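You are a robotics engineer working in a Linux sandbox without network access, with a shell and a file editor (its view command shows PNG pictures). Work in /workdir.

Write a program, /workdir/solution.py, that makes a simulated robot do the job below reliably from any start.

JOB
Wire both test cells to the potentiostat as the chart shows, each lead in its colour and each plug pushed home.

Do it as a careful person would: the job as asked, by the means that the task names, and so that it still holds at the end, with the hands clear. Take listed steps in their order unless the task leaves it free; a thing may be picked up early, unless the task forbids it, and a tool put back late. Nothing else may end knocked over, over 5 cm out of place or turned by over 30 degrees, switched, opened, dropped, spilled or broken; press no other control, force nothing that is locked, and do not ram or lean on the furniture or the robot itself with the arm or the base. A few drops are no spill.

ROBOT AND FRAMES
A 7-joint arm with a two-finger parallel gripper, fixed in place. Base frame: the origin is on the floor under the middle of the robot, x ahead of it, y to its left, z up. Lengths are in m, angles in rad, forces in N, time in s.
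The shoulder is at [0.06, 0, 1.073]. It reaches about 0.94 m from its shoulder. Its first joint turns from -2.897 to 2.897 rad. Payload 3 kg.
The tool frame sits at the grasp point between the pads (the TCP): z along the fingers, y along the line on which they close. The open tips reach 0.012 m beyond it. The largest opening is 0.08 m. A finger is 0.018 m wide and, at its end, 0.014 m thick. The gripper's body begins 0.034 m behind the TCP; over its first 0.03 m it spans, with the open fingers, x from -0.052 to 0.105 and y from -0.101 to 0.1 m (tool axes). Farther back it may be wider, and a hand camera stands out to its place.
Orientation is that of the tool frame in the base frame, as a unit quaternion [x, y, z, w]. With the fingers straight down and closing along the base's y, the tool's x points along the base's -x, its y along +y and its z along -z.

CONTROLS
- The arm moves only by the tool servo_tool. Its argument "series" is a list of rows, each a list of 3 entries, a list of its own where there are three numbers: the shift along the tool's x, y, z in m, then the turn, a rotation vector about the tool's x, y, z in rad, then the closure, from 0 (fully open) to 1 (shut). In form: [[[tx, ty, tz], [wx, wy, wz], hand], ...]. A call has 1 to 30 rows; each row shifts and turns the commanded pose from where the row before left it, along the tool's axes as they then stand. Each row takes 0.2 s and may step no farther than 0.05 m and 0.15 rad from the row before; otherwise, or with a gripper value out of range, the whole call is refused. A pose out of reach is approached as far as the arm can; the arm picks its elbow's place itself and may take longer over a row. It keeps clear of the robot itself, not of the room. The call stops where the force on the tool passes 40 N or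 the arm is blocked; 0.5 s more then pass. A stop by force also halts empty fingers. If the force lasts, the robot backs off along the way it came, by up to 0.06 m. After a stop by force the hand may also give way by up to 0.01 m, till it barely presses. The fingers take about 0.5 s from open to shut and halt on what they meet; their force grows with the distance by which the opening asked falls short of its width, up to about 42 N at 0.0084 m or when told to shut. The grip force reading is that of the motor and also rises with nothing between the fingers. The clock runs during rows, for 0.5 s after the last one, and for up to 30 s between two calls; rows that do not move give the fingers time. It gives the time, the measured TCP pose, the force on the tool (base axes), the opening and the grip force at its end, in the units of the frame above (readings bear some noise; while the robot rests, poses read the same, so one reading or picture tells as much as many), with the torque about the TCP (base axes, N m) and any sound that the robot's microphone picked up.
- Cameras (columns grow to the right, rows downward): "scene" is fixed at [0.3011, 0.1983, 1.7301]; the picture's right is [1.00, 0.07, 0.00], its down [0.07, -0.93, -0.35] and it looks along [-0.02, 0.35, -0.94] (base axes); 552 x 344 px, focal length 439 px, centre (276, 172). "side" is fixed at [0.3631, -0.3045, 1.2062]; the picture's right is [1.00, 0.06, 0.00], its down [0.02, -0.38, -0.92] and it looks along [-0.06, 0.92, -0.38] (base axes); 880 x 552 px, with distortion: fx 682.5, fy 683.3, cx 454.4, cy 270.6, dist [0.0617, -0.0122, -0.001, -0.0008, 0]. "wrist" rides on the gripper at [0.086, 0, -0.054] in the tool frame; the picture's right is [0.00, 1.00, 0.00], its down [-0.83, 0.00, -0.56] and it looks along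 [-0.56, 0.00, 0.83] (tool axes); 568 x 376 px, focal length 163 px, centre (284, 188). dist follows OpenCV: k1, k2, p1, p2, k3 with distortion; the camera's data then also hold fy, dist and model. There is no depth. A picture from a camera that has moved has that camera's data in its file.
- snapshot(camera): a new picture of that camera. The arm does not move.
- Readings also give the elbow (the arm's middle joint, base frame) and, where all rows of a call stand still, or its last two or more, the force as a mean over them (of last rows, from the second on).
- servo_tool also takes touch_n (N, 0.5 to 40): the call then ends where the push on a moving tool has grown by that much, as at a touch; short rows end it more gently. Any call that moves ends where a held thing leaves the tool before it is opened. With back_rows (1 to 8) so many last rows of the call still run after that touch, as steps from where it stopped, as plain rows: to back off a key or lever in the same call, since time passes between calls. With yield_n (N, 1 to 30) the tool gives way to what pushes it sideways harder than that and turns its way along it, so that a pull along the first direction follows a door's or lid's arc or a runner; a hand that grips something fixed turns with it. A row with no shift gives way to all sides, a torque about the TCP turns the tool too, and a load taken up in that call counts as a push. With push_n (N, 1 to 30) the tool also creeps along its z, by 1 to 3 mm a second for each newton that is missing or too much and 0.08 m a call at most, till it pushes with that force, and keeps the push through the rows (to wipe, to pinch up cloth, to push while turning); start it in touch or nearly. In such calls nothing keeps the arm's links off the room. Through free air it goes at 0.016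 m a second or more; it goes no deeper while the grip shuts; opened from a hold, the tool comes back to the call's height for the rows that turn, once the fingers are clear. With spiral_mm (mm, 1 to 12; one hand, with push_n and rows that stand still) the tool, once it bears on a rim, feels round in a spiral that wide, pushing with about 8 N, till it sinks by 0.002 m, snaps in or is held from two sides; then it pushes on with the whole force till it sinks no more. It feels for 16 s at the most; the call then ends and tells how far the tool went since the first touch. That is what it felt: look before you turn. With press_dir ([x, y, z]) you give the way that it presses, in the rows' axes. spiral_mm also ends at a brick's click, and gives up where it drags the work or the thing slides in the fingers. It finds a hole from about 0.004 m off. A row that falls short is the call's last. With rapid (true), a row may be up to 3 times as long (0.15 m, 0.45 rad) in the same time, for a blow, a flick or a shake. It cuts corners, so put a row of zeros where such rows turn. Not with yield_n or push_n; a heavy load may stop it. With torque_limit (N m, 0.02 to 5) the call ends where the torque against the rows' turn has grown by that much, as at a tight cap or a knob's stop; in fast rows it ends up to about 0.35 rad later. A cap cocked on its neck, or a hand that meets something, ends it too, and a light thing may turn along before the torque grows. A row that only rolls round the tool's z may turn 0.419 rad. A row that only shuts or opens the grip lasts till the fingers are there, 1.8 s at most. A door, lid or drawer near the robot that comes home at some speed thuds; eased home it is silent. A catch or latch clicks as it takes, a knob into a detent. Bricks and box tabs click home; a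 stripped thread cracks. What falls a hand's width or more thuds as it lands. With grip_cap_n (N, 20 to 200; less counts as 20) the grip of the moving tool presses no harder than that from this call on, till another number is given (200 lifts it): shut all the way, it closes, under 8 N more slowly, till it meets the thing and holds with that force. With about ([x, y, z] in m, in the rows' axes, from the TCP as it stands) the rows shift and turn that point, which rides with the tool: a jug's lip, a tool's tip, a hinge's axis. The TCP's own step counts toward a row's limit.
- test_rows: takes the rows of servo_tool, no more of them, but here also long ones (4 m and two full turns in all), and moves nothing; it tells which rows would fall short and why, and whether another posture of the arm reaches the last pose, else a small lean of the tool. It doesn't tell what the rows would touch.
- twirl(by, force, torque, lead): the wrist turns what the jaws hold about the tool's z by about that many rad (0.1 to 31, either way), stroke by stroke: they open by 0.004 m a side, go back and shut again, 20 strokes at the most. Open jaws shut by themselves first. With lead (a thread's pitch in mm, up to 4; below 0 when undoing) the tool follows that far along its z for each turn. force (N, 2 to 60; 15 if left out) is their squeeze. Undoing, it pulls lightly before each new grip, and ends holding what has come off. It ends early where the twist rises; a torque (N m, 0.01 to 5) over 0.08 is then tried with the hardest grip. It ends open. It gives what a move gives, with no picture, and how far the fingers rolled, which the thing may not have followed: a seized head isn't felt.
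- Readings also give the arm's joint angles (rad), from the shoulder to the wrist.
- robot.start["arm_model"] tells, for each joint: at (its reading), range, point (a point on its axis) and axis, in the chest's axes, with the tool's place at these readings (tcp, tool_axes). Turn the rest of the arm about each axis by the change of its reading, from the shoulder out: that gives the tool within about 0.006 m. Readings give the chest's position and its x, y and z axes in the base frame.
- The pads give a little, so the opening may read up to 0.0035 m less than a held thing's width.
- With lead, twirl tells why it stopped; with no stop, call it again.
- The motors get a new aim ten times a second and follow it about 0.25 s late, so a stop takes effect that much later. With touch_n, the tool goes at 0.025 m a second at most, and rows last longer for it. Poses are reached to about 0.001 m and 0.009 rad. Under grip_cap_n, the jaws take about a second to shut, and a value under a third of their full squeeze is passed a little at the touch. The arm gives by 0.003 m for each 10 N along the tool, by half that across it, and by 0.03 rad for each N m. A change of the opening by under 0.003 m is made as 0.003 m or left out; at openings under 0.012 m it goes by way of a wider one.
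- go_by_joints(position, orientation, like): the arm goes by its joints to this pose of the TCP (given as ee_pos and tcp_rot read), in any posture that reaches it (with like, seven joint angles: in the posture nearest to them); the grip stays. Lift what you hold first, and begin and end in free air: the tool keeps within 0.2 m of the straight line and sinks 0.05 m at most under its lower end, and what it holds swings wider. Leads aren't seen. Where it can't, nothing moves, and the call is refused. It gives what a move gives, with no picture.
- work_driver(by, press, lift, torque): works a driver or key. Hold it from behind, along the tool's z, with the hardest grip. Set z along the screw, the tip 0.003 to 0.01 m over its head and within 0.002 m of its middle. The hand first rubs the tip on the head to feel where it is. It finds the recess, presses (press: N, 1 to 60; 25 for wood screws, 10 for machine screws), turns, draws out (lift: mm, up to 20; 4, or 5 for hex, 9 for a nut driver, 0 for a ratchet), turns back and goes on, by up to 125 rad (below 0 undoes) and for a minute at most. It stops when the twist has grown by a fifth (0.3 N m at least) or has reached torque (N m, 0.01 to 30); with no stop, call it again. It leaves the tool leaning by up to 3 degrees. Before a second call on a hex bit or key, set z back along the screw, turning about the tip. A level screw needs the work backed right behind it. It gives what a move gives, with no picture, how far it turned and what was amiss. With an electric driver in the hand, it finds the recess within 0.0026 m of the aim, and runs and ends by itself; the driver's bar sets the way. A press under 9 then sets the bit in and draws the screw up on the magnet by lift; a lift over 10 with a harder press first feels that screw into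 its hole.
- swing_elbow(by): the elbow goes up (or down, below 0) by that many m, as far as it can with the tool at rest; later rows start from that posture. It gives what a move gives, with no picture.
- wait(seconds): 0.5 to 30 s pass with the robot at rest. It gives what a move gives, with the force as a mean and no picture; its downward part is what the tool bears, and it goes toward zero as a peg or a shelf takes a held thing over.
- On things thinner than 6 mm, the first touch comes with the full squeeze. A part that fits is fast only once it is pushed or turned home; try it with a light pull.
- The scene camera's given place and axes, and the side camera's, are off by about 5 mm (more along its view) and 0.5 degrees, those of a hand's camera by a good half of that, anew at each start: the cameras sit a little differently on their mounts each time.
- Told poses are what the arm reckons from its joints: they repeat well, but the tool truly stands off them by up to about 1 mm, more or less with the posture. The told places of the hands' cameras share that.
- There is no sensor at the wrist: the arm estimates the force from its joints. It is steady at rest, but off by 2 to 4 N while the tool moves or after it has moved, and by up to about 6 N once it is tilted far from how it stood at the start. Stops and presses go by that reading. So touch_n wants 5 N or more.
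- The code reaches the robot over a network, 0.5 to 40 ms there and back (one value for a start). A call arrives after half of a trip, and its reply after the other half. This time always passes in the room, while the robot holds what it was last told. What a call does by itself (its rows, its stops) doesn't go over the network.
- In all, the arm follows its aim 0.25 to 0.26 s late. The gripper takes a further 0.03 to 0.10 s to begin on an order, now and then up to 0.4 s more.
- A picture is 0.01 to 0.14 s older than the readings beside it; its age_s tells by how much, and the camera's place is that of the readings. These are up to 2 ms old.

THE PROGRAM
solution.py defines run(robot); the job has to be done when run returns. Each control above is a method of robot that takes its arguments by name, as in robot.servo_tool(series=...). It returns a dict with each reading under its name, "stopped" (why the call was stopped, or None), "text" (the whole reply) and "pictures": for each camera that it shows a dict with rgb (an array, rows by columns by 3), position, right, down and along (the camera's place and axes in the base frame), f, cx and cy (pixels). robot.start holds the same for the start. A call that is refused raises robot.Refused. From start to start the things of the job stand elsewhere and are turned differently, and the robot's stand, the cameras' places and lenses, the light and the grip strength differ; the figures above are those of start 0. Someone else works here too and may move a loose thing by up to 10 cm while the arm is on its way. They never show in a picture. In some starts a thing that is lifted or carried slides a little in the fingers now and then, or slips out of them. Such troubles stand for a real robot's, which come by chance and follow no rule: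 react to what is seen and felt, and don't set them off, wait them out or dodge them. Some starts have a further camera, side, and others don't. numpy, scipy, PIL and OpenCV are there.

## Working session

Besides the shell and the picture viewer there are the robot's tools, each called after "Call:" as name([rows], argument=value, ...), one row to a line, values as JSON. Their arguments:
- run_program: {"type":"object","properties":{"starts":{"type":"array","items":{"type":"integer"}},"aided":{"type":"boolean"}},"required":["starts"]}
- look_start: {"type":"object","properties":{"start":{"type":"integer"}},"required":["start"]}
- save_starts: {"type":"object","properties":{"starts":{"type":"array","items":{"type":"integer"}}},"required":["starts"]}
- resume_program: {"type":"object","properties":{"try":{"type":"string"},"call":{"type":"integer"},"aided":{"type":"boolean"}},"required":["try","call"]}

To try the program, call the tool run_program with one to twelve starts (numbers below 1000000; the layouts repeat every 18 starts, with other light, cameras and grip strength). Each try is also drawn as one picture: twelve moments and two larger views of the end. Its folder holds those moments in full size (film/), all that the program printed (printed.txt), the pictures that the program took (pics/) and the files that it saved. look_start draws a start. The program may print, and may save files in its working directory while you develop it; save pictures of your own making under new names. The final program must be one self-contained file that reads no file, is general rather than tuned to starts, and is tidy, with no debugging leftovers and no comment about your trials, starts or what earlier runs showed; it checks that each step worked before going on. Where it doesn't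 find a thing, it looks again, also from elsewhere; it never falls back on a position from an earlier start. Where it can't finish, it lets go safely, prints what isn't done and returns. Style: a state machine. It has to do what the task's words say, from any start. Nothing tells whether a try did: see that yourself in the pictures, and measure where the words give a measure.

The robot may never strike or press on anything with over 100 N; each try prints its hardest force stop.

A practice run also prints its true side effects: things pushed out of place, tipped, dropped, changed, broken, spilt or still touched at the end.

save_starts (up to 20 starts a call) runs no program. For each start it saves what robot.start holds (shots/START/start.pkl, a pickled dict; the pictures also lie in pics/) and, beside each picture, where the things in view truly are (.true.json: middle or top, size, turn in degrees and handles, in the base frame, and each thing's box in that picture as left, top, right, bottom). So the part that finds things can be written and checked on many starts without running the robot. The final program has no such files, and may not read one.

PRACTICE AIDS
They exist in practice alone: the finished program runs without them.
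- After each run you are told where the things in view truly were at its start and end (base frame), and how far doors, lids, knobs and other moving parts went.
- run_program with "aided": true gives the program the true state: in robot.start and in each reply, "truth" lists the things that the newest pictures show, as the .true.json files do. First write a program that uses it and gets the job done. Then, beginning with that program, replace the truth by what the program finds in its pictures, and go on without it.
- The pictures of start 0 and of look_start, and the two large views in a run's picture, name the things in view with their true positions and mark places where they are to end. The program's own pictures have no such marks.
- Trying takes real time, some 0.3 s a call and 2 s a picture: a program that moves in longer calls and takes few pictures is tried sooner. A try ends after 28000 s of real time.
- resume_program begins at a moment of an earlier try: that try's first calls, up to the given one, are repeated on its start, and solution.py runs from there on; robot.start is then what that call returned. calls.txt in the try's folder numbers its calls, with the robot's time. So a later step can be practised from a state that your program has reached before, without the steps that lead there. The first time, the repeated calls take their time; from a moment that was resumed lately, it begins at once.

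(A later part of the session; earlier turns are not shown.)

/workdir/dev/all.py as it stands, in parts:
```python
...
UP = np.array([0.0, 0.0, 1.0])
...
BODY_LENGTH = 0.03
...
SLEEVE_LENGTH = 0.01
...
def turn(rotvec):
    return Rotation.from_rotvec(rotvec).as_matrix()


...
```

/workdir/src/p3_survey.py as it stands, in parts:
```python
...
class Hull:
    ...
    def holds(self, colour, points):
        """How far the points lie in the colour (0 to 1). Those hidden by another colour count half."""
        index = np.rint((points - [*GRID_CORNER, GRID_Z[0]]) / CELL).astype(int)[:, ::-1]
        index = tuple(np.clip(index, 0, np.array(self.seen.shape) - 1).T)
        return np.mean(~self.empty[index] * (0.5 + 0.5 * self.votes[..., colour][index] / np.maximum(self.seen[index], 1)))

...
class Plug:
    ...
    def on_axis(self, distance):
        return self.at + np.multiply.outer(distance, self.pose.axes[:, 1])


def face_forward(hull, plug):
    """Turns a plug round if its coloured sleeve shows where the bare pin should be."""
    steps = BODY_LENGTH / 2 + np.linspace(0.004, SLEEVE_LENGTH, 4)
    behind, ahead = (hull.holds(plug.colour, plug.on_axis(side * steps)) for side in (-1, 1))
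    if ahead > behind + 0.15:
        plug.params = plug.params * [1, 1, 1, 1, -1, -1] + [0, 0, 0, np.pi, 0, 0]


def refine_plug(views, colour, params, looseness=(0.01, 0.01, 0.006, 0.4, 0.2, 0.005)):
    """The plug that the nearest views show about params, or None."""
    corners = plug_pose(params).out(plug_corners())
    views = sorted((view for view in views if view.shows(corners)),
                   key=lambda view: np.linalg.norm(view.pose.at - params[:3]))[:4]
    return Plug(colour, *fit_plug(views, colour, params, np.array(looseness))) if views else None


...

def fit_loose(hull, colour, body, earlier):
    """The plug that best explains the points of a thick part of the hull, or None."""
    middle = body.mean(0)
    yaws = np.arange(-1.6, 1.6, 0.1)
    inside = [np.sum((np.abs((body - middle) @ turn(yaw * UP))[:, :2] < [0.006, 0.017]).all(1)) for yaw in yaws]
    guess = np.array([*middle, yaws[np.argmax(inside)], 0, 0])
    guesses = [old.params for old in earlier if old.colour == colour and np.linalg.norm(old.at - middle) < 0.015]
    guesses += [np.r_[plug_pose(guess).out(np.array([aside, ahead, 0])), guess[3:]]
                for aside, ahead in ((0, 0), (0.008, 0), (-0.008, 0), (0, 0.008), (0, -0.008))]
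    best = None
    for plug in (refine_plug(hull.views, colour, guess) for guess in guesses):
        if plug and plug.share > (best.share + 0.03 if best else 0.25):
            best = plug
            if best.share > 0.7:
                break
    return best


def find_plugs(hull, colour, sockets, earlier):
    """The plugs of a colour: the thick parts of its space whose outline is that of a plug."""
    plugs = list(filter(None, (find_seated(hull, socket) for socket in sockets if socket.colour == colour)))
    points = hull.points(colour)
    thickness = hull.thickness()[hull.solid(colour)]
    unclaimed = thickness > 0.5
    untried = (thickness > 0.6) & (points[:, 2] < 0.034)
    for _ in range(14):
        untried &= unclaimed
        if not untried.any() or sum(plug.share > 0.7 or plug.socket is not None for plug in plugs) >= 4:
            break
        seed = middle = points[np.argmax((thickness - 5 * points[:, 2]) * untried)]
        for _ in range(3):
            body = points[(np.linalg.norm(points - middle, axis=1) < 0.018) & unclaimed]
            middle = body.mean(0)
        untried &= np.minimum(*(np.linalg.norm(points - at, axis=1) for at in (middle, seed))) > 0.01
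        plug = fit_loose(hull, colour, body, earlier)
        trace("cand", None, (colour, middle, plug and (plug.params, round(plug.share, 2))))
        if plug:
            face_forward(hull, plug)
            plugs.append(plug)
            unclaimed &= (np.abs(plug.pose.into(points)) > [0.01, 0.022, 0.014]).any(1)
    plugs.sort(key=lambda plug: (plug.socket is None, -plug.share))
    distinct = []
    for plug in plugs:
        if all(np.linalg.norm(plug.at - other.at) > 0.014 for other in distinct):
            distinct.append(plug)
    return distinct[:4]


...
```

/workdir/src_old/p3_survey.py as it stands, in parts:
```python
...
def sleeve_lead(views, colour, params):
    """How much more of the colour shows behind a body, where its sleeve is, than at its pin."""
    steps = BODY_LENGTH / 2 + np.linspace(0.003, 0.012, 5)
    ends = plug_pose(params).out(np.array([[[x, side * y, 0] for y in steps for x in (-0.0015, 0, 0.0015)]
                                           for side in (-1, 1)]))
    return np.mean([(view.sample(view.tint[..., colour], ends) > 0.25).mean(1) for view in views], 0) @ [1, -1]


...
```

```bash
cd /workdir && cat src/p6_job.py
```

```text
# ----------------------------------------------------------------------------------- job

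BENCH_LEVEL = 0.735     # roughly; the pictures tell it exactly
CARRY_HEIGHT = 0.08
HELD_GAP = 0.0148       # what the opening reads with a plug's body between the pads
SHIFT_COST = 5
MAX_SETBACKS = 10       # since the last plug went home
SURVEY_POSES = [tool_pose(-0.29, -0.2, 0.15), tool_pose(-0.2, -0.08, 0.2, tilt=-0.2), tool_pose(-0.1, -0.21, 0.15),
                tool_pose(0.1, -0.21, 0.15), tool_pose(0.2, -0.08, 0.2, tilt=-0.2), tool_pose(0.32, -0.2, 0.15)]
FURTHER_POSES = [tool_pose(-0.3, -0.1, 0.14), tool_pose(-0.17, -0.15, 0.13), tool_pose(0, -0.08, 0.14),
                 tool_pose(0.17, -0.15, 0.13), tool_pose(0.36, -0.08, 0.14)]
CALIBRATION_POSES = [
    tool_pose(-0.17, -0.08, 0.13, 0, 0.3), tool_pose(-0.17, -0.07, 0.14, 0.6, 0.3),
    tool_pose(-0.1, -0.07, 0.14, -0.6, 0.3), tool_pose(0, -0.06, 0.14, 0, 0, 0.3),
    tool_pose(0, -0.06, 0.13, 0, 0.55, -0.3), tool_pose(0.1, -0.07, 0.14, 0.6, 0.3),
    tool_pose(0.17, -0.07, 0.14, -0.6, 0.3), tool_pose(0.17, -0.08, 0.13, 0, 0.3)]


def shifted(pose, x=0.0, y=0.0, z=0.0):
    return Pose(pose.at + [x, y, z], pose.axes)


class Job:
    """The state machine. Each state is a method that gives the next state, or None at the end."""

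    def __init__(self, robot):
        self.robot = robot
        self.arm = Arm(robot)
        self.sockets, self.plugs, self.mishaps, self.cleared_for = [], [], [], []
        self.furniture = self.hull = self.task = self.move = self.held = self.spot = None
        self.setbacks = self.most_home = self.tries = 0
        self.look_further = False

    def run(self):
        state = self.locate
        while state:
            trace("STATE", None, state.__name__)
            try:
                state = state()
            except self.robot.Refused as refusal:
                state = self.setback(f"A call was refused: {refusal}")

    def setback(self, what):
        """Notes what went wrong. Gives the state in which to begin afresh."""
        print(what)
        trace("SETBACK", None, what)
        self.setbacks += 1
        if self.setbacks > MAX_SETBACKS:
            return self.give_up
        if self.held:
            return self.put_down
        return self.survey if self.sockets else self.locate if self.arm.bench is NO_SHIFT else self.study

    # Finding the instruments.

    def set_bench(self, front):
        """Puts the bench frame under a front that is given in the present bench frame."""
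        self.arm.bench = self.arm.bench @ Pose(front.at - SOCKET_HEIGHT * UP, front.axes)

    def locate(self):
        """Finds the potentiostat roughly, in the first pictures or from places round the robot."""
        pictures = self.robot.start["pictures"]
        scene = View(pictures["scene"])
        bearing = yaw_of(scene.on_level(scene.centre, BENCH_LEVEL) - SHOULDER)
        views = [View(pictures[name]) for name in ("wrist", "side", "scene") if name in pictures]
        for offset in (0, -0.35, 0.35, -0.7, None):
            for view in views:
                found = find_potentiostat(view)
                if found:
                    self.set_bench(found[0])
                    return self.study
            if offset is not None:
                lookout = SHOULDER + 0.48 * heading(bearing + offset)
                self.arm.move(tool_pose(*lookout, bearing + offset, 0.1))
                views = [self.arm.look()]
        return self.setback("The potentiostat was not found.")

    def study(self):
        """Reads the chart and measures the sockets."""
        arm = self.arm
        for place in (tool_pose(0, -0.15, 0.26), tool_pose(0, -0.08, 0.25, tilt=0.6), tool_pose(0.05, -0.15, 0.22, tilt=0.2)):
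            arm.move(place)
            view = arm.look()
            found = find_potentiostat(view)
            if not found:
                continue
            self.set_bench(found[0])
            view.pose = arm.bench.inverse() @ view.told
            cells, wires = find_cells(view), read_chart(view)
            trace("study", None, (found[0].at, found[1], cells, wires))
            if cells and wires and [min(wire for wire in wires if k in wire[1:])[0] for k in range(3, 9)] == found[1]:
                break
        else:
            return self.setback("The chart or the cells could not be made out.")
        views = [view]
        for place in CALIBRATION_POSES:
            arm.move(place)
            views.append(arm.look())
        cell_row = [(x, WHITE) for x in CELL_X]
        rows = [cell_row, list(zip(CHANNEL_X, found[1])), cell_row]
        guesses = [[x, 0, SOCKET_HEIGHT, 0] for x in (cells[0], 0, cells[1])]
        arm.mount, fronts, sound = calibrate(views, arm.bench, arm.mount, guesses, rows)
        if not sound:
            return self.setback("The sockets could not be measured.")
        middle = front_pose([*fronts[1, :2], fronts[:, 2].mean(), yaw_of(np.cross(UP, fronts[2, :3] - fronts[0, :3]))])
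        self.set_bench(middle)
        fronts = [Pose(middle.into(front[:3]) + SOCKET_HEIGHT * UP, np.eye(3)) for front in fronts]
        self.furniture = furniture_map(fronts[::2])
        places = [front.at + [x, -BODY_LENGTH / 2, 0] for front, row in zip(fronts, rows) for x, _ in row]
        self.sockets = [None] * len(places)
        for colour, *ends in wires:
            pair = [Socket(f"{COLOUR_NAMES[colour]} socket {k + 1}", colour, np.r_[places[k], 0, 0, 0]) for k in ends]
            for k, socket, partner in zip(ends, pair, pair[::-1]):
                socket.partner, self.sockets[k] = partner, socket
        trace("sockets", None, np.array(places)[[1, 5, 10]])
        return self.survey

    # Choosing what to do.

    def survey(self):
        """Looks the bench over for all plugs and cords."""
        arm = self.arm
        arm.opening = MAX_OPENING
        self.hull = Hull()
        places = SURVEY_POSES + FURTHER_POSES * self.look_further
        for place in sorted(places, key=lambda place: place.at[0], reverse=bool(arm.pose.at[0] > 0)):
            if not arm.move(place) and arm.reply["stopped"]:
                return self.unhook
            self.hull.add(arm.look())
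        earlier, self.plugs = self.plugs, []
        for colour in range(3):
            plugs = find_plugs(self.hull, colour, self.sockets, earlier)
            if len(plugs) >= 2:
                pair_plugs(plugs, self.hull)
            self.plugs += plugs
        self.look_further = sum(plug.mate is not None for plug in self.plugs) < len(self.sockets)
        trace("survey", None, self)
        return self.check

    def check(self):
        """Checks which plugs are still home, more strictly if one was heard to come out."""
        slack = 0.0015 if "pop" in self.arm.sounds else 0.005
        self.arm.sounds.clear()
        home = {plug.socket for plug in self.plugs if plug.socket and plug.at[1] > plug.socket.home[1] - slack}
        for socket in self.sockets:
            socket.clicked &= socket in home
        if len(self.sockets) - len(self.undone()) > self.most_home:
            self.most_home, self.setbacks, self.mishaps = len(self.sockets) - len(self.undone()), 0, []
        return self.choose if self.undone() else self.finish

    def undone(self):
        """The sockets that have no plug home, or whose plug's cord leads to a wrong socket."""
        astray = {plug.socket for plug in self.plugs
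                  if plug.socket and plug.mate and plug.mate.socket not in (None, plug.socket.partner)}
        return [socket for socket in self.sockets if not socket.clicked or socket in astray]

    def surroundings(self, plug):
        return Surroundings(self.furniture, self.plugs, self.hull, plug, self.arm.bench.into(SHOULDER), self.mishaps)

    def plan(self, plug, socket):
        """The ways to take the plug to the socket or, if they are poor, to an easier place; the best first.

        With no socket, the plug is only to be got out of the way of the other colours' wires.
        """
        surroundings = self.surroundings(plug)
        if not socket:
            moves = plan_shifts(surroundings, plug, [other for other in self.sockets if other.colour != plug.colour])
        else:
            moves = plan_moves(surroundings, plug, socket)
            if not plug.socket and (not moves or moves[0].cost > SHIFT_COST + 3):
                moves += [replace(move, cost=move.cost + SHIFT_COST) for move in plan_shifts(surroundings, plug)]
        moves.sort(key=lambda move: move.cost)
        trace("task", None, (plug.params, socket and socket.name, moves and (round(moves[0].cost, 2), moves[0].hold, moves[0].goal)))
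        return moves

    def choose(self):
        """Picks the plug to move next."""
        least = np.inf
        for harm, plug, socket in open_tasks(self.plugs, self.sockets):
            if harm < least:
                trace("harm", None, round(harm, 1))
                moves = self.plan(plug, socket)
                if moves and harm + 0.5 * moves[0].cost < least:
                    least, self.task = harm + 0.5 * moves[0].cost, (plug, socket)
        return self.make_room if least < np.inf else self.setback("No plug can be taken as things lie.")

    def make_room(self):
        """Before a lead is begun, turns to any loose plug that its cord would cover."""
        plug, socket = self.task
        if socket and not plug.socket and not plug.mate.socket:
            for other in self.plugs:
                if (other not in (plug, plug.mate) and not other.socket and clearance(other.params, [socket]) < 0
                        and sum(self.cleared_for.count(end) for end in (socket, socket.partner)) < 3):
                    moves = self.plan(other, None)
                    if moves and moves[0].cost < 14:
                        self.cleared_for.append(socket)
                        self.task = (other, None)
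                        break
        return self.inspect

    # Moving one plug.

    def refresh(self, plug, views):
        """Fits the plug anew to close views. Tells whether it is still there."""
        fresh = refine_plug(views, plug.colour, plug.params, (0.003, 0.003, 0.002, 0.1, 0.1, 0.005))
        trace("refresh", None, fresh and (fresh.params - plug.params, round(fresh.share, 2)))
        if not fresh or fresh.share < 0.2:
            return False
        plug.params = fresh.params * [1, 1, 1, 1, 1, 0]
        if plug.at[2] < PLUG_WIDTH / 2 + 0.0015 and abs(plug.params[4]) < 0.07:     # it lies flat on the bench
            plug.params[[2, 4]] = PLUG_WIDTH / 2, 0
        return True

    def inspect(self):
        """Looks at the plug from close by and settles how to take it."""
        arm, (plug, socket) = self.arm, self.task
        x, y = np.clip(plug.at[0], -0.3, 0.4), min(plug.at[1] + 0.03, -0.06)
        for side in (1, -1) if arm.pose.at[0] > x else (-1, 1):
            arm.move(tool_pose(x + 0.045 * side, y, 0.11, tilt=0.15))
            self.hull.add(arm.look())
        if not self.refresh(plug, self.hull.views[-2:]):
            return self.setback("The plug is no longer where it lay.")
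        face_forward(self.hull, plug)
        for move in self.plan(plug, socket)[:12]:
            landing = move.hold.tool(plug.params, move.hold.slide)
            if arm.reaches(*self.way_to(landing), landing, move.hold.tool(plug.params), move.hold.shut().tool(move.goal)):
                self.move = move
                trace("move", None, (plug.params, move.socket and move.socket.name, move.cost, move.hold, move.goal))
                return self.take
            self.mishaps.append(move.hold.fingertips(plug.params))
        return self.setback("The plug is out of reach.")

    def way_to(self, tool):
        """Waypoints to 5 cm over a pose. The hand turns where it cannot meet the instruments."""
        yaw = yaw_of(-tool.axes[:, 0])
        yaw += 2 * np.pi * (yaw < -2.3)
        x, y = tool.at[0], min(tool.at[1], -0.06 - 0.07 * np.sin(min(abs(yaw), np.pi / 2)))
        return [tool_pose(x, y, 0.11, yaw / 2, 0.25), Pose(np.array([x, y, 0.11]), tool.axes), shifted(tool, z=0.055)]

    def take(self):
        """Lowers the fingers round the plug and shuts them."""
        arm, plug, hold = self.arm, self.move.plug, self.move.hold
        arm.opening = 0.05
        arm.move(*self.way_to(hold.tool(plug.params, hold.slide)))
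        view = arm.look()
        if view.shows(plug.pose.out(plug_corners())):
            if not self.refresh(plug, [view]) or not self.refresh(plug, [view, *self.hull.views[-2:]]):
                return self.leave("The plug is no longer where it lay.")
        landing, tool = hold.tool(plug.params, hold.slide), hold.tool(plug.params)
        arm.opening = hold.opening
        arm.move(shifted(landing, z=0.045))
        arm.move(landing, step=0.003, touch_n=7)
        if hold.slide and arm.pose.at[2] < landing.at[2] + 0.003:
            arm.move(tool, step=0.003, touch_n=7)
        if np.linalg.norm(arm.pose.at - tool.at) > 0.004:
            self.mishaps.append(hold.fingertips(plug.params))
            return self.leave("The fingers met something on their way.")
        arm.grip(0)
        if not (0.001 if abs(hold.along) > 0.02 else HELD_GAP - 0.0015) < arm.gap < HELD_GAP + 0.0015:
            arm.grip(hold.opening)
            self.mishaps.append(hold.fingertips(plug.params))
            return self.leave("The fingers did not shut on the plug alone.")
        self.held = hold.shut().tool(np.zeros(6)).inverse()
        return self.unplug if plug.socket else self.carry if self.move.socket else self.shift

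    def tool_at(self, params):
        """Where the tool stands when the held plug has this pose."""
        return plug_pose(params) @ self.held.inverse()

    def held_at(self):
        return (self.arm.pose @ self.held).at

    def shift(self):
        """Draws the plug over the bench to an easier place."""
        arm = self.arm
        arrived = arm.move(shifted(arm.pose, z=0.003), shifted(self.tool_at(self.move.goal), z=0.003), touch_n=8)
        arm.grip(LET_GO_OPENING)
        if not arrived:
            self.mishaps.append(self.move.hold.fingertips(self.move.plug.params))
        making_room = self.move.plug.mate and not self.task[1]
        return self.leave(None if making_room else "A plug had to be drawn clear first.")

    def unplug(self):
        """Draws a plug that is not home, or in a wrong socket, straight out."""
        self.arm.move(shifted(self.arm.pose, y=-0.025), step=0.003)
        self.arm.sounds.clear()
        self.move.plug.socket.clicked = False
        return self.carry

    def lookout(self):
        """The place for sighting the held plug: beside its socket, whose colour would blur its outline."""
        x = self.move.goal[0]
        return self.tool_at([x + np.copysign(SOCKET_PITCH, self.move.socket.partner.home[0] - x), -0.06, CARRY_HEIGHT, 0, 0, 0])

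    def carry(self):
        """Draws the plug from under the sockets, lifts it and takes it near its socket."""
        arm, lookout = self.arm, self.lookout()
        clear = shifted(arm.pose, y=min(0, -0.07 - self.held_at()[1]), z=0.004)
        above = shifted(clear, z=CARRY_HEIGHT - self.held_at()[2])
        way = [clear, above, Pose(np.r_[self.way_to(above)[0].at[:2], above.at[2]], above.axes)]
        if abs(lookout.at[0] - above.at[0]) > 0.1:
            way.append(shifted(lookout, y=-0.05))
        self.tries = 0
        if arm.move(*way, lookout, touch_n=12):
            return self.sight
        self.mishaps.append(self.move.hold.fingertips(self.move.plug.params))
        return self.setback("The plug caught on something or slipped.")

    def sight(self):
        """Measures how the plug sits in the fingers."""
        view = self.arm.look()
        view.pose = (self.arm.pose @ self.held).inverse() @ view.pose
        params, share = fit_held_plug(view, self.move.plug.colour)
        trace("held", None, (params, share))
        if share < 0.35:
            return self.setback("The plug does not sit in the fingers as it should.")
        self.held = self.held @ plug_pose(params)
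        return self.insert

    def insert(self):
        """Feels for the hole and pushes till the plug clicks home. A pin that binds is rocked."""
        arm, goal = self.arm, self.move.goal
        before = self.tool_at(goal - [0, PIN_LENGTH + 0.008, 0, 0, 0, 0])
        over = shifted(before, z=CARRY_HEIGHT - goal[2])
        pin = self.held.out(np.array([0, (BODY_LENGTH + PIN_LENGTH) / 2, 0])).tolist()
        arm.sounds.discard("snap")

        def depth():
            return self.held_at()[1] - goal[1] + PIN_LENGTH

        if arm.move(over, before, touch_n=8):
            arm.move(self.tool_at(goal), step=0.002, touch_n=8)
            trace("touch", None, self.held_at() - goal[:3])
            if "snap" not in arm.sounds and depth() < 0.005:
                arm.push(20, spiral_mm=4)
            for rock in (0, 0.11, -0.22):
                if "snap" not in arm.sounds and depth() > 0.002 and arm.gap > 0.01:
                    arm.push(24, rock, about=pin)
            trace("pushed", None, ("snap" in arm.sounds, self.held_at() - goal[:3]))
        if "snap" in arm.sounds:
            self.move.socket.clicked = True
            return self.let_go
        self.tries += 1
        arm.move(before, step=0.005)
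        arm.move(over, self.lookout())
        return self.sight if self.tries < 3 and arm.gap > 0.01 else self.setback("The plug did not go in.")

    def let_go(self):
        """Opens the fingers and takes them off the seated plug."""
        arm = self.arm
        arm.grip(LET_GO_OPENING)
        arm.move(shifted(arm.pose, y=-0.012, z=0.02), step=0.012)
        return self.leave()

    def put_down(self):
        """Lays a plug that could not be plugged in back on the bench."""
        arm, plug, hold = self.arm, self.move.plug, self.move.hold.shut()
        if arm.gap > 0.01:
            goal = plan_rest(self.surroundings(plug), plug, hold, np.r_[self.held_at(), 0, 0, 0], False)[1]
            tool = hold.tool([*self.held_at()[:2] - [0, 0.03], PLUG_WIDTH / 2, 0, 0, 0] if goal is None else goal)
            arm.move(shifted(tool, z=arm.pose.at[2] - tool.at[2]), touch_n=10)
            if not arm.move(shifted(arm.pose, z=tool.at[2] + 0.002 - arm.pose.at[2]), step=0.003, touch_n=8):
                arm.move(shifted(arm.pose, z=0.002))
        arm.grip(LET_GO_OPENING)
        return self.leave()

    def leave(self, why=None):
        """Takes the empty hand up, feeling for a cord that may have caught on it. Gives the next state."""
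        self.held, self.spot = None, self.arm.pose.at
        onward = self.setback(why) if why else self.survey if self.setbacks <= MAX_SETBACKS else self.give_up
        free = self.arm.move(*self.way_to(self.arm.pose)[::-1], touch_n=7) or not self.arm.reply["stopped"]
        return onward if free else self.unhook

    def unhook(self):
        """Gives a cord that has caught on a finger some slack and tips it off to either side."""
        arm = self.arm
        x = (arm.pose.at if self.spot is None else self.spot)[0]
        arm.opening = MAX_OPENING
        for side in (0, 1, -1):
            arm.move(tool_pose(x + 0.05 * side, -0.08, 0.09, 0, 0.25, 0.4 * side), touch_n=10)
        arm.move(tool_pose(x, -0.12, 0.16), touch_n=7)
        return self.setback("A cord caught on the hand.")

    # The end.

    def finish(self):
        print("Both cells are wired and all plugs are home.")

    def give_up(self):
        """Lays down what the hand holds and tells what is left."""
        if self.held:
            return self.put_down
        print("Not done:", ", ".join(socket.name for socket in self.undone()) if self.sockets else "all of the wiring")


def run(robot):
    Job(robot).run()
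```

```bash
cd /workdir && cat dev/trace.py dev/mk.sh dev/sum.sh dev/replay.py dev/maps.py dev/t14.py dev/lib.py; ls runs
```

```text
import pickle as _pk, time as _tm, os as _os
np.set_printoptions(precision=4,suppress=True,linewidth=200)
_N=[0];_T0=_tm.time()
def log(*a):
    with open('trace.txt','a') as f: print(*a,file=f)
def drawmap(hull,plugs,z=2):
    S=np.array([hull.solid(c) for c in range(3)])
    im=np.full(S.shape[2:]+(3,),200,np.uint8);im[hull.seen[1]<2]=170
    top=np.where(S.any(1),(S*GRID_Z[None,:,None,None].astype(np.float32)).max(1),-1)
    for c in range(3):
        m=(top[c]>0)&(top[c]>=top.max(0));col=np.zeros(3);col[2-c]=1
        im[m]=np.clip((110+top[c][m][:,None]*4800)*col+np.maximum(top[c][m][:,None]-.02,0)*3000*(1-col),0,255)
    im=cv2.resize(im,None,fx=z,fy=z,interpolation=cv2.INTER_NEAREST)
    f=lambda p:(((np.asarray(p)[...,:2]-GRID_CORNER)/CELL+.5)*z).astype(np.int32)
    for p in plugs:
        cv2.arrowedLine(im,tuple(f(p.on_axis(-.015))),tuple(f(p.on_axis(.031))),(0,0,0),1,tipLength=.2)
        if p.cord is not None:
            for q in f(p.cord)[::2]: cv2.circle(im,tuple(q),0,(0,255,255),-1)
    return im[::-1].copy()
def trace(kind,reply,x=None):
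    if kind=='servo':
        _N[0]+=1
        log(f"  [{_N[0]}] t{reply['time_s']} p{reply['ee_pos']} F{reply['ft_force']} {reply.get('mean force','')} gap{reply['finger_gap']} {reply.get('heard','')} {({k:v for k,v in x.items() if k!='press_dir'}) if x else ''} {(reply['stopped'] or '')[:90]}")
    elif kind=='look':
        _N[0]+=1
        _os.makedirs('looks',exist_ok=True)
        pic=dict(reply['pictures']['wrist']);pic['png']=cv2.imencode('.png',pic.pop('rgb'))[1]
        _pk.dump(dict(pic=pic,truth=reply.get('truth'),bench=(x.bench.at,x.bench.axes),mount=(x.mount.at,x.mount.axes),reply={k:v for k,v in x.reply.items() if k not in('pictures',)}),open(f'looks/{_N[0]:04d}.pkl','wb'))
        log(f'  [{_N[0]}] look')
    elif kind=='survey':
        _os.makedirs('maps',exist_ok=True)
        cv2.imwrite(f'maps/{_N[0]:04d}.png',drawmap(x.hull,x.plugs))
        log(f'survey [{_N[0]}] real {_tm.time()-_T0:.0f}')
        for p in x.plugs: log('  plug',p.colour,np.r_[p.params[:3],p.yaw,p.params[4:]],round(p.share,2),p.socket and p.socket.name)
    else: log(kind,x)
#!/bin/bash
cd /workdir; cat src/p*.py dev/trace.py "$@" > solution.py; python -m pyflakes solution.py 2>/dev/null; python -c "import ast;ast.parse(open('solution.py').read())"
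#!/bin/bash
# compact story of a run
grep -E "^(move|SETBACK|held|touch|pushed|survey)|stopped" /workdir/runs/$1/trace.txt | sed -E 's/np.float64\(([^)]*)\)/\1/g; s/array\(//g; s/Hold\(//; s/(lean|along|raised|opening|twist|slide|roll|flipped)=//g; s/ +/ /g; s/([0-9]\.[0-9]{4})[0-9]+/\1/g; s/: the force on the tool changed.*//; s/, -?0\. +, -?0\. +\]\)\)//' | cut -c1-${2:-190}
from lib import *
import re,time
COL=[2,1,0,1,2,0,1,2,0,1,0,2];XS=[-.305,-.265,-.225,-.12,-.08,-.04,.04,.08,.12,.225,.265,.305]
def sockets():
    S=[Socket(f's{k+1}',c,np.r_[x,-.015,.045,0,0,0]) for k,(c,x) in enumerate(zip(COL,XS))]
    for a,b in [(2,5),(8,10),(1,3),(6,9),(0,4),(7,11)]: S[a].partner=S[b];S[b].partner=S[a]
    return S
F=furniture_map([Pose(np.array([x,0,.045]),np.eye(3)) for x in (-.265,.265)])
def survey_looks(run,n):
    """looks of the survey that ended at n, and those of the following inspect"""
    T=open(f'/workdir/runs/{run}/trace.txt').read()
    for part in T.split('STATE survey')[1:]:
        if f'survey [{n}]' in part:
            a,b=part.split(f'survey [{n}]');b=b.split('STATE take')[0]
            return [[load(f'/workdir/runs/{run}/looks/{int(k):04d}.pkl') for k in re.findall(r'\[(\d+)\] look',x)] for x in (a,b)]
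def rebuild(run,n,earlier=()):
    V,C=survey_looks(run,n);h=Hull()
    for v in V: h.add(v)
    S=sockets();P=[]
    for c in range(3):
        p=find_plugs(h,c,S,earlier)
        if len(p)>1: pair_plugs(p,h)
        P+=p
    return h,S,P,C,V[0].bench.into(SHOULDER)
import sys,glob,cv2,numpy as np
# usage: maps.py run [first last] 
run=sys.argv[1];fs=sorted(glob.glob(f'/workdir/runs/{run}/maps/*.png'))
if len(sys.argv)>2: fs=fs[int(sys.argv[2]):int(sys.argv[3]) or None]
ims=[]
for f in fs:
    im=cv2.imread(f)[:300,20:900];im=cv2.resize(im,None,fx=.56,fy=.56,interpolation=cv2.INTER_AREA);cv2.putText(im,f[-8:-4],(2,160),0,.5,(0,0,0),1);im[-1]=0;im[:,-1]=0;ims.append(im)
while len(ims)%3: ims.append(ims[0]*0)
cv2.imwrite('/workdir/dev/a.png',np.vstack([np.hstack(ims[i:i+3]) for i in range(0,len(ims),3)]))
from replay import *
import lib,replay
def quiet(*a): pass
lib.trace=quiet
for a in sys.argv[1:]:
    run,n=a.split(':');t=time.time()
    h,S,P,C,sh=rebuild(run,int(n));print(a,f'{time.time()-t:.1f}s')
    for p in P:
        if not p.socket: print('  ',p.colour,np.r_[p.at,p.yaw,p.params[4]],round(p.share,2),p.mate and p.mate.at[:2])
import glob,pickle,sys,os
import numpy as np
np.set_printoptions(precision=4,suppress=True,linewidth=170)
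sys.path.insert(0,'/workdir/dev')
from montage import mont
_src=''.join(open(f).read() for f in sorted(glob.glob('/workdir/src/p*.py')))
exec(compile(_src,'/workdir/dev/all.py','exec'),globals())
open('/workdir/dev/all.py','w').write(_src)
def start(i): return pickle.load(open(f'/workdir/shots/{i}/start.pkl','rb'))
exec(open('/workdir/dev/trace.py').read())
def trace(kind,reply,x=None): print(kind,x)
def load(f):
    d=pickle.load(open(f,'rb'))
    if 'png' in d['pic']: d['pic']['rgb']=cv2.imdecode(d['pic']['png'],1)
    v=View(d['pic']);v.bench=Pose(*d['bench']);v.mount=Pose(*d['mount']);v.pose=v.bench.inverse()@v.told@v.mount;v.d=d;v.tool=v.bench.inverse()@Pose(np.array(d['reply']['ee_pos']),Rotation.from_quat(d['reply']['tcp_rot']).as_matrix());v.hide(v.tool,d['reply']['finger_gap']);return v
def looks(run): return [load(f) for f in sorted(glob.glob(f'/workdir/runs/{run}/looks/*.pkl'))]
def bgr(v): return np.clip(v.rgb,0,255).astype(np.uint8)[...,::-1].copy()
def caled(st):
    V=looks(f'004_start{st}');a,ax,f=pickle.load(open(f'/workdir/dev/cal{st}.pkl','rb'))
    B=V[0].bench@Pose(f[1,:3]-[0,0,.045],turn(np.arctan2(f[2,1]-f[0,1],f[2,0]-f[0,0])*UP))
    for v in V: v.bench=B;v.mount=Pose(a,ax);v.pose=B.inverse()@v.told@v.mount
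    return V,B
def truths(v,t=None):
    B=v.bench
    return [(COLOUR_NAMES.index(x['name'].split()[0]),B.into(np.array(x['centre'])),wrap(np.radians(x['yaw'])-yaw_of(B.axes[:,1])),x['tilt']) for x in (t or v.d['truth']) if 'plug' in x['name']]
def overlay(v,params,z=8,r=25,extra=None):
    P=plug_pose(params);c=v.project(P.at).round().astype(int)
    im=cv2.copyMakeBorder(bgr(v),r,r,r,r,cv2.BORDER_CONSTANT)[max(c[1],0):max(c[1],0)+2*r,max(c[0],0):max(c[0],0)+2*r]
    im=cv2.resize(im,None,fx=z,fy=z,interpolation=cv2.INTER_CUBIC)
    f=lambda px:((px-c+r+.5)*z-.5)
    h=cv2.convexHull(f(v.project(P.out(plug_corners()))).astype(np.int32));cv2.polylines(im,[h],True,(0,255,255),1)
    for y in (extra or []): cv2.circle(im,tuple(f(v.project(P.out(np.array([0,y,0])))).astype(int)),2,(255,0,255),-1)
    return im
002_start0
003_start0
004_start0
004_start2
004_start4
004_start7
005_start0
005_start1
005_start2
005_start3
006_start0
007_start0
007_start1
007_start2
007_start3
007_start7
008_start0
008_start1
008_start2
008_start3
008_start7
009_start0
009_start1
009_start2
009_start3
```

```bash
cd /workdir && python - <<'E'
import re
p='src/p3_survey.py';s=open(p).read()
old=s[s.index('def face_forward'):s.index('def refine_plug')]
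new='''def sleeve_lead(hull, plug):
    """How much more colour there is behind a plug, where its sleeve is, than ahead, where its bare pin is."""
    steps = BODY_LENGTH / 2 + np.linspace(0.004, SLEEVE_LENGTH, 4)
    return hull.holds(plug.colour, plug.on_axis(-steps)) - hull.holds(plug.colour, plug.on_axis(steps))


def face_forward(hull, plug):
    """Turns a plug round if its sleeve shows where the pin should be."""
    if sleeve_lead(hull, plug) < -0.15:
        plug.params = plug.params * [1, 1, 1, 1, -1, -1] + [0, 0, 0, np.pi, 0, 0]


'''
s=s.replace(old,new)
old=s[s.index('def fit_loose'):s.index('def find_plugs')]
new='''def fit_loose(hull, colour, body, earlier):
    """The plug that best explains the points of a thick part of the hull, or None.

    Two plugs side by side make a square patch, so guesses to either side and crosswise are tried too.
    """
    middle = body.mean(0)
    yaws = np.arange(-1.6, 1.6, 0.1)
    inside = [np.sum((np.abs((body - middle) @ turn(yaw * UP))[:, :2] < [0.006, 0.017]).all(1)) for yaw in yaws]
    likeliest = yaws[np.argmax(inside)]
    guesses = [old.params for old in earlier if old.colour == colour and np.linalg.norm(old.at - middle) < 0.015]
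    guesses += [np.r_[middle + turn(yaw * UP) @ [aside, ahead, 0], yaw, 0, 0] for yaw in (likeliest, likeliest + np.pi / 2)
                for aside, ahead in ((0, 0), (0.008, 0), (-0.008, 0), (0, 0.008), (0, -0.008))]
    best, most = None, 0.0
    for plug in filter(None, (refine_plug(hull.views, colour, guess) for guess in guesses)):
        merit = plug.share + 0.2 * abs(sleeve_lead(hull, plug))
        if plug.share > 0.25 and merit > most + 0.03:
            best, most = plug, merit
            if best.share > 0.7:
                break
    return best


'''
s=s.replace(old,new)
open(p,'w').write(s)
E
cd dev && python t14.py 008_start2:123 008_start2:223 008_start2:347 008_start2:396 008_start2:454 2>&1 | grep -E "^008|^   [01] "
```

```text
008_start2:123 4.8s
   0 [-0.338  -0.0836  0.0082  0.3991 -0.0393] 0.84 [-0.2734 -0.0699]
   0 [ 0.2351 -0.0546  0.0079 -0.1069 -0.0077] 0.84 [ 0.1428 -0.0584]
   0 [ 0.1428 -0.0584  0.0077  0.0173 -0.0291] 0.82 [ 0.2351 -0.0546]
   0 [-0.2734 -0.0699  0.0079  0.5531 -0.0232] 0.82 [-0.338  -0.0836]
   1 [ 0.1883 -0.1703  0.0081 -0.3183 -0.0214] 0.62 [ 0.2072 -0.1776]
   1 [ 0.2072 -0.1776  0.0081 -0.0581 -0.0341] 0.58 [ 0.1883 -0.1703]
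008_start2:223 4.1s
   0 [-0.338  -0.0837  0.0083  0.3974 -0.0398] 0.84 [-0.2734 -0.0699]
   0 [-0.2734 -0.0699  0.0083  0.5527 -0.0247] 0.82 [-0.338  -0.0837]
   1 [ 0.186  -0.1693  0.0078 -0.2705 -0.014 ] 0.49 [ 0.2037 -0.1738]
   1 [ 0.2037 -0.1738  0.0078 -0.0625 -0.0042] 0.47 [ 0.186  -0.1693]
008_start2:347 3.9s
   0 [-0.3375 -0.084   0.0083  0.4196 -0.0409] 0.8 [-0.2734 -0.0684]
   0 [-0.2734 -0.0684  0.0079  0.5069 -0.014 ] 0.74 [-0.3375 -0.084 ]
   1 [ 0.2037 -0.1741  0.0077 -0.0611 -0.0131] 0.5 [ 0.1858 -0.1695]
   1 [ 0.1858 -0.1695  0.0079 -0.2846 -0.0151] 0.49 [ 0.2037 -0.1741]
008_start2:396 9.9s
   0 [-0.269  -0.1199  0.0082  1.7669 -0.0398] 0.65 [-0.2718 -0.1414]
   0 [-0.2718 -0.1414  0.009   1.4218 -0.025 ] 0.64 [-0.269  -0.1199]
   1 [ 0.2037 -0.1741  0.0078 -0.0614 -0.0102] 0.51 [ 0.186  -0.1694]
   1 [ 0.186  -0.1694  0.008  -0.2922 -0.0062] 0.48 [ 0.2037 -0.1741]
008_start2:454 7.3s
   0 [-0.2779 -0.1439  0.0081  1.5368 -0.0541] 0.6 [-0.2733 -0.1229]
   0 [-0.2733 -0.1229  0.0092  1.7716 -0.1099] 0.56 [-0.2779 -0.1439]
   1 [ 0.1858 -0.1693  0.008  -0.2841 -0.0112] 0.51 [ 0.2036 -0.1739]
   1 [ 0.2036 -0.1739  0.0078 -0.0572 -0.0138] 0.5 [ 0.1858 -0.1693]
```

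```bash
cd /workdir && dev/mk.sh
```

```text
(no output)
```

Call:
run_program(starts=[0,2,7,5,6,8], aided=true)

```text
start 0: the program ran to its end; ended at 780 s after 441 calls; force stops 0; side effects: none; picture: runs/010_start0/film.png
truly, at the start (base frame, m): green lead middle [0.17, 0.591, 0.739]; green plug middle [0.222, 0.69, 0.743], turned -44.0 degrees; green plug middle [0.266, 0.648, 0.743], turned -44.0 degrees; blue lead middle [0.232, 0.507, 0.739]; blue plug middle [0.308, 0.59, 0.743], turned -58.0 degrees; blue plug middle [0.34, 0.539, 0.743], turned -58.0 degrees; red lead middle [0.015, 0.69, 0.739]; red plug middle [0.091, 0.773, 0.743], turned -58.0 degrees; red plug middle [0.123, 0.722, 0.743], turned -58.0 degrees; green lead middle [0.495, 0.292, 0.739]; green plug middle [0.57, 0.375, 0.743], turned -58.0 degrees; green plug middle [0.602, 0.324, 0.743], turned -58.0 degrees; blue lead middle [0.38, 0.4, 0.739]; blue plug middle [0.395, 0.511, 0.743], turned -23.0 degrees; blue plug middle [0.45, 0.488, 0.743], turned -23.0 degrees; red lead middle [0.374, 0.261, 0.739]
truly, at the end (base frame, m): green lead middle [0.216, 0.651, 0.758]; green plug middle [0.236, 0.773, 0.78], turned -45.0 degrees; green plug middle [0.338, 0.67, 0.78], turned -45.0 degrees; blue lead middle [0.223, 0.659, 0.764]; blue plug middle [0.207, 0.801, 0.78], turned -45.0 degrees; blue plug middle [0.366, 0.642, 0.78], turned -45.0 degrees; red lead middle [0.267, 0.618, 0.778]; red plug middle [0.395, 0.614, 0.78], turned -45.0 degrees; red plug middle [0.264, 0.744, 0.78], turned -45.0 degrees; green lead middle [0.458, 0.433, 0.767]; green plug middle [0.582, 0.426, 0.78], turned -45.0 degrees; green plug middle [0.451, 0.557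, 0.78], turned -45.0 degrees; blue lead middle [0.495, 0.386, 0.765]; blue plug middle [0.479, 0.529, 0.78], turned -45.0 degrees; blue plug middle [0.638, 0.37, 0.78], turned -45.0 degrees; red lead middle [0.489, 0.377, 0.758]
Both cells are wired and all plugs are home.

start 2: the program ran to its end; ended at 1661 s after 1116 calls; force stops 0; side effects: none; picture: runs/010_start2/film.png
truly, at the start (base frame, m): green lead middle [0.107, 0.601, 0.739]; green plug middle [0.191, 0.673, 0.743], turned -66.0 degrees; green plug middle [0.218, 0.62, 0.743], turned -66.0 degrees; blue lead middle [0.272, 0.508, 0.739]; blue plug middle [0.293, 0.617, 0.743], turned -25.0 degrees; blue plug middle [0.342, 0.595, 0.743], turned -26.0 degrees; red lead middle [0.098, 0.671, 0.74]; red plug middle [0.135, 0.777, 0.743], turned -35.0 degrees; red plug middle [0.184, 0.742, 0.743], turned -36.0 degrees; green lead middle [0.364, 0.266, 0.739]; green plug middle [0.447, 0.342, 0.743], turned -63.0 degrees; green plug middle [0.474, 0.289, 0.743], turned -63.0 degrees; blue lead middle [0.318, 0.452, 0.74]; blue plug middle [0.416, 0.505, 0.743], turned -75.0 degrees; blue plug middle [0.426, 0.465, 0.743], turned -70.0 degrees; red lead middle [0.475, 0.319, 0.745]
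truly, at the end (base frame, m): green lead middle [0.217, 0.658, 0.763]; green plug middle [0.235, 0.773, 0.78], turned -45.0 degrees; green plug middle [0.338, 0.67, 0.78], turned -51.0 degrees; blue lead middle [0.224, 0.657, 0.768]; blue plug middle [0.207, 0.801, 0.78], turned -45.0 degrees; blue plug middle [0.366, 0.642, 0.78], turned -45.0 degrees; red lead middle [0.257, 0.622, 0.774]; red plug middle [0.394, 0.614, 0.78], turned -45.0 degrees; red plug middle [0.264, 0.744, 0.78], turned -45.0 degrees; green lead middle [0.354, 0.249, 0.738]; green plug middle [0.401, 0.344, 0.743], turned -45.0 degrees; green plug middle [0.449, 0.316, 0.743], turned -42.0 degrees; blue lead middle [0.495, 0.385, 0.768]; blue plug middle [0.479, 0.529, 0.78], turned -45.0 degrees; blue plug middle [0.638, 0.37, 0.78], turned -45.0 degrees; red lead middle [0.497, 0.369, 0.765]
The plug did not go in.
The fingers did not shut on the plug alone.
A plug had to be drawn clear first.
The fingers did not shut on the plug alone.
A plug had to be drawn clear first.
A plug had to be drawn clear first.
A plug had to be drawn clear first.
A plug had to be drawn clear first.
A plug had to be drawn clear first.
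A plug had to be drawn clear first.
A plug had to be drawn clear first.
A plug had to be drawn clear first.
A plug had to be drawn clear first.
A plug had to be drawn clear first.
A plug had to be drawn clear first.
A plug had to be drawn clear first.
Not done: green socket 7, green socket 10

start 7: the program ran to its end; ended at 751 s after 419 calls; force stops 0; side effects: none; picture: runs/010_start7/film.png
truly, at the start (base frame, m): green lead middle [0.402, 0.435, 0.739]; green plug middle [0.497, 0.496, 0.743], turned -73.0 degrees; green plug middle [0.514, 0.438, 0.743], turned -73.0 degrees; blue lead middle [0.496, 0.387, 0.739]; blue plug middle [0.61, 0.403, 0.743], turned -104.0 degrees; blue plug middle [0.595, 0.345, 0.743], turned -104.0 degrees; red lead middle [0.458, 0.639, 0.739]; red plug middle [0.569, 0.658, 0.743], turned -96.0 degrees; red plug middle [0.563, 0.598, 0.743], turned -96.0 degrees; green lead middle [0.443, -0.016, 0.739]; green plug middle [0.546, 0.028, 0.743], turned -83.0 degrees; green plug middle [0.553, -0.032, 0.743], turned -83.0 degrees; blue lead middle [0.452, 0.206, 0.739]; blue plug middle [0.547, 0.266, 0.743], turned -73.0 degrees; blue plug middle [0.564, 0.209, 0.743], turned -73.0 degrees; red lead middle [0.506, 0.121, 0.739]
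truly, at the end (base frame, m): green lead middle [0.563, 0.509, 0.758]; green plug middle [0.663, 0.58, 0.78], turned -90.0 degrees; green plug middle [0.663, 0.435, 0.78], turned -90.0 degrees; blue lead middle [0.574, 0.505, 0.764]; blue plug middle [0.663, 0.62, 0.78], turned -90.0 degrees; blue plug middle [0.663, 0.395, 0.78], turned -90.0 degrees; red lead middle [0.576, 0.448, 0.778]; red plug middle [0.663, 0.355, 0.78], turned -90.0 degrees; red plug middle [0.663, 0.54, 0.78], turned -90.0 degrees; green lead middle [0.574, 0.182, 0.779]; green plug middle [0.663, 0.09, 0.78], turned -90.0 degrees; green plug middle [0.663, 0.275, 0.78], turned -90.0 degrees; blue lead middle [0.573, 0.123, 0.764]; blue plug middle [0.663, 0.235, 0.78], turned -90.0 degrees; blue plug middle [0.663, 0.01, 0.78], turned -90.0 degrees; red lead middle [0.563, 0.123, 0.758]
Both cells are wired and all plugs are home.

start 5: the program ran to its end; ended at 776 s after 440 calls; force stops 0; side effects: none; picture: runs/010_start5/film.png
truly, at the start (base frame, m): green lead middle [0.108, 0.573, 0.739]; green plug middle [0.201, 0.635, 0.743], turned -72.0 degrees; green plug middle [0.22, 0.578, 0.743], turned -72.0 degrees; blue lead middle [0.232, 0.488, 0.739]; blue plug middle [0.306, 0.572, 0.743], turned -57.0 degrees; blue plug middle [0.339, 0.521, 0.743], turned -57.0 degrees; red lead middle [0.051, 0.666, 0.739]; red plug middle [0.103, 0.766, 0.743], turned -43.0 degrees; red plug middle [0.146, 0.725, 0.743], turned -43.0 degrees; green lead middle [0.477, 0.196, 0.739]; green plug middle [0.544, 0.286, 0.743], turned -53.0 degrees; green plug middle [0.581, 0.238, 0.743], turned -53.0 degrees; blue lead middle [0.325, 0.345, 0.739]; blue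 plug middle [0.345, 0.456, 0.743], turned -25.0 degrees; blue plug middle [0.399, 0.43, 0.743], turned -28.0 degrees; red lead middle [0.412, 0.328, 0.739]
truly, at the end (base frame, m): green lead middle [0.181, 0.616, 0.757]; green plug middle [0.2, 0.737, 0.78], turned -45.0 degrees; green plug middle [0.303, 0.635, 0.78], turned -45.0 degrees; blue lead middle [0.188, 0.624, 0.763]; blue plug middle [0.172, 0.766, 0.78], turned -45.0 degrees; blue plug middle [0.331, 0.607, 0.78], turned -45.0 degrees; red lead middle [0.232, 0.583, 0.777]; red plug middle [0.359, 0.578, 0.78], turned -45.0 degrees; red plug middle [0.228, 0.709, 0.78], turned -45.0 degrees; green lead middle [0.42, 0.394, 0.777]; green plug middle [0.547, 0.391, 0.78], turned -45.0 degrees; green plug middle [0.416, 0.522, 0.78], turned -45.0 degrees; blue lead middle [0.46, 0.351, 0.763]; blue plug middle [0.444, 0.493, 0.78], turned -45.0 degrees; blue plug middle [0.603, 0.334, 0.78], turned -45.0 degrees; red lead middle [0.452, 0.343, 0.757]
Both cells are wired and all plugs are home.

start 6: the program ran to its end; ended at 791 s after 440 calls; force stops 0; side effects: none; picture: runs/010_start6/film.png
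truly, at the start (base frame, m): green lead middle [0.375, 0.536, 0.739]; green plug middle [0.487, 0.527, 0.743], turned -111.0 degrees; green plug middle [0.466, 0.47, 0.743], turned -111.0 degrees; blue lead middle [0.432, 0.352, 0.739]; blue plug middle [0.533, 0.402, 0.743], turned -79.0 degrees; blue plug middle [0.544, 0.343, 0.743], turned -79.0 degrees; red lead middle [0.423, 0.692, 0.739]; red plug middle [0.529, 0.656, 0.743], turned -124.0 degrees; red plug middle [0.495, 0.606, 0.743], turned -124.0 degrees; green lead middle [0.474, -0.035, 0.739]; green plug middle [0.566, 0.028, 0.743], turned -71.0 degrees; green plug middle [0.585, -0.029, 0.743], turned -71.0 degrees; blue lead middle [0.397, 0.216, 0.739]; blue plug middle [0.498, 0.265, 0.743], turned -80.0 degrees; blue plug middle [0.508, 0.206, 0.743], turned -80.0 degrees; red lead middle [0.37, 0.142, 0.739]
truly, at the end (base frame, m): green lead middle [0.513, 0.508, 0.758]; green plug middle [0.613, 0.58, 0.78], turned -90.0 degrees; green plug middle [0.613, 0.435, 0.78], turned -90.0 degrees; blue lead middle [0.523, 0.508, 0.764]; blue plug middle [0.613, 0.62, 0.78], turned -90.0 degrees; blue plug middle [0.613, 0.395, 0.78], turned -90.0 degrees; red lead middle [0.525, 0.449, 0.778]; red plug middle [0.613, 0.355, 0.78], turned -90.0 degrees; red plug middle [0.613, 0.54, 0.78], turned -90.0 degrees; green lead middle [0.531, 0.183, 0.767]; green plug middle [0.613, 0.09, 0.78], turned -90.0 degrees; green plug middle [0.613, 0.275, 0.78], turned -90.0 degrees; blue lead middle [0.523, 0.122, 0.765]; blue plug middle [0.613, 0.235, 0.78], turned -90.0 degrees; blue plug middle [0.613, 0.01, 0.78], turned -90.0 degrees; red lead middle [0.512, 0.123, 0.759]
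A plug had to be drawn clear first.
Both cells are wired and all plugs are home.

start 8: the program ran to its end; ended at 896 s after 541 calls; force stops 0; side effects: none; picture: runs/010_start8/film.png
truly, at the start (base frame, m): green lead middle [0.434, 0.536, 0.74]; green plug middle [0.545, 0.52, 0.743], turned -114.0 degrees; green plug middle [0.52, 0.465, 0.743], turned -114.0 degrees; blue lead middle [0.406, 0.392, 0.739]; blue plug middle [0.518, 0.4, 0.743], turned -102.0 degrees; blue plug middle [0.506, 0.341, 0.743], turned -102.0 degrees; red lead middle [0.367, 0.554, 0.739]; red plug middle [0.44, 0.639, 0.743], turned -56.0 degrees; red plug middle [0.474, 0.589, 0.743], turned -56.0 degrees; green lead middle [0.402, 0.058, 0.739]; green plug middle [0.51, 0.028, 0.743], turned -122.0 degrees; green plug middle [0.479, -0.023, 0.743], turned -122.0 degrees; blue lead middle [0.434, 0.231, 0.74]; blue plug middle [0.538, 0.28, 0.743], turned -78.0 degrees; blue plug middle [0.542, 0.224, 0.743], turned -76.0 degrees; red lead middle [0.446, 0.159, 0.74]
truly, at the end (base frame, m): green lead middle [0.513, 0.507, 0.757]; green plug middle [0.613, 0.58, 0.78], turned -90.0 degrees; green plug middle [0.613, 0.435, 0.78], turned -90.0 degrees; blue lead middle [0.525, 0.508, 0.761]; blue plug middle [0.613, 0.62, 0.78], turned -90.0 degrees; blue plug middle [0.613, 0.395, 0.78], turned -90.0 degrees; red lead middle [0.52, 0.45, 0.77]; red plug middle [0.613, 0.355, 0.78], turned -90.0 degrees; red plug middle [0.613, 0.54, 0.78], turned -90.0 degrees; green lead middle [0.528, 0.18, 0.773]; green plug middle [0.613, 0.09, 0.78], turned -90.0 degrees; green plug middle [0.613, 0.275, 0.78], turned -90.0 degrees; blue lead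 middle [0.502, 0.202, 0.76]; blue plug middle [0.613, 0.235, 0.78], turned -90.0 degrees; blue plug middle [0.586, 0.231, 0.743], turned -44.0 degrees; red lead middle [0.513, 0.126, 0.758]
A plug had to be drawn clear first.
The plug is out of reach.
No plug can be taken as things lie.
No plug can be taken as things lie.
No plug can be taken as things lie.
No plug can be taken as things lie.
No plug can be taken as things lie.
No plug can be taken as things lie.
No plug can be taken as things lie.
No plug can be taken as things lie.
No plug can be taken as things lie.
No plug can be taken as things lie.
Not done: blue socket 12
```

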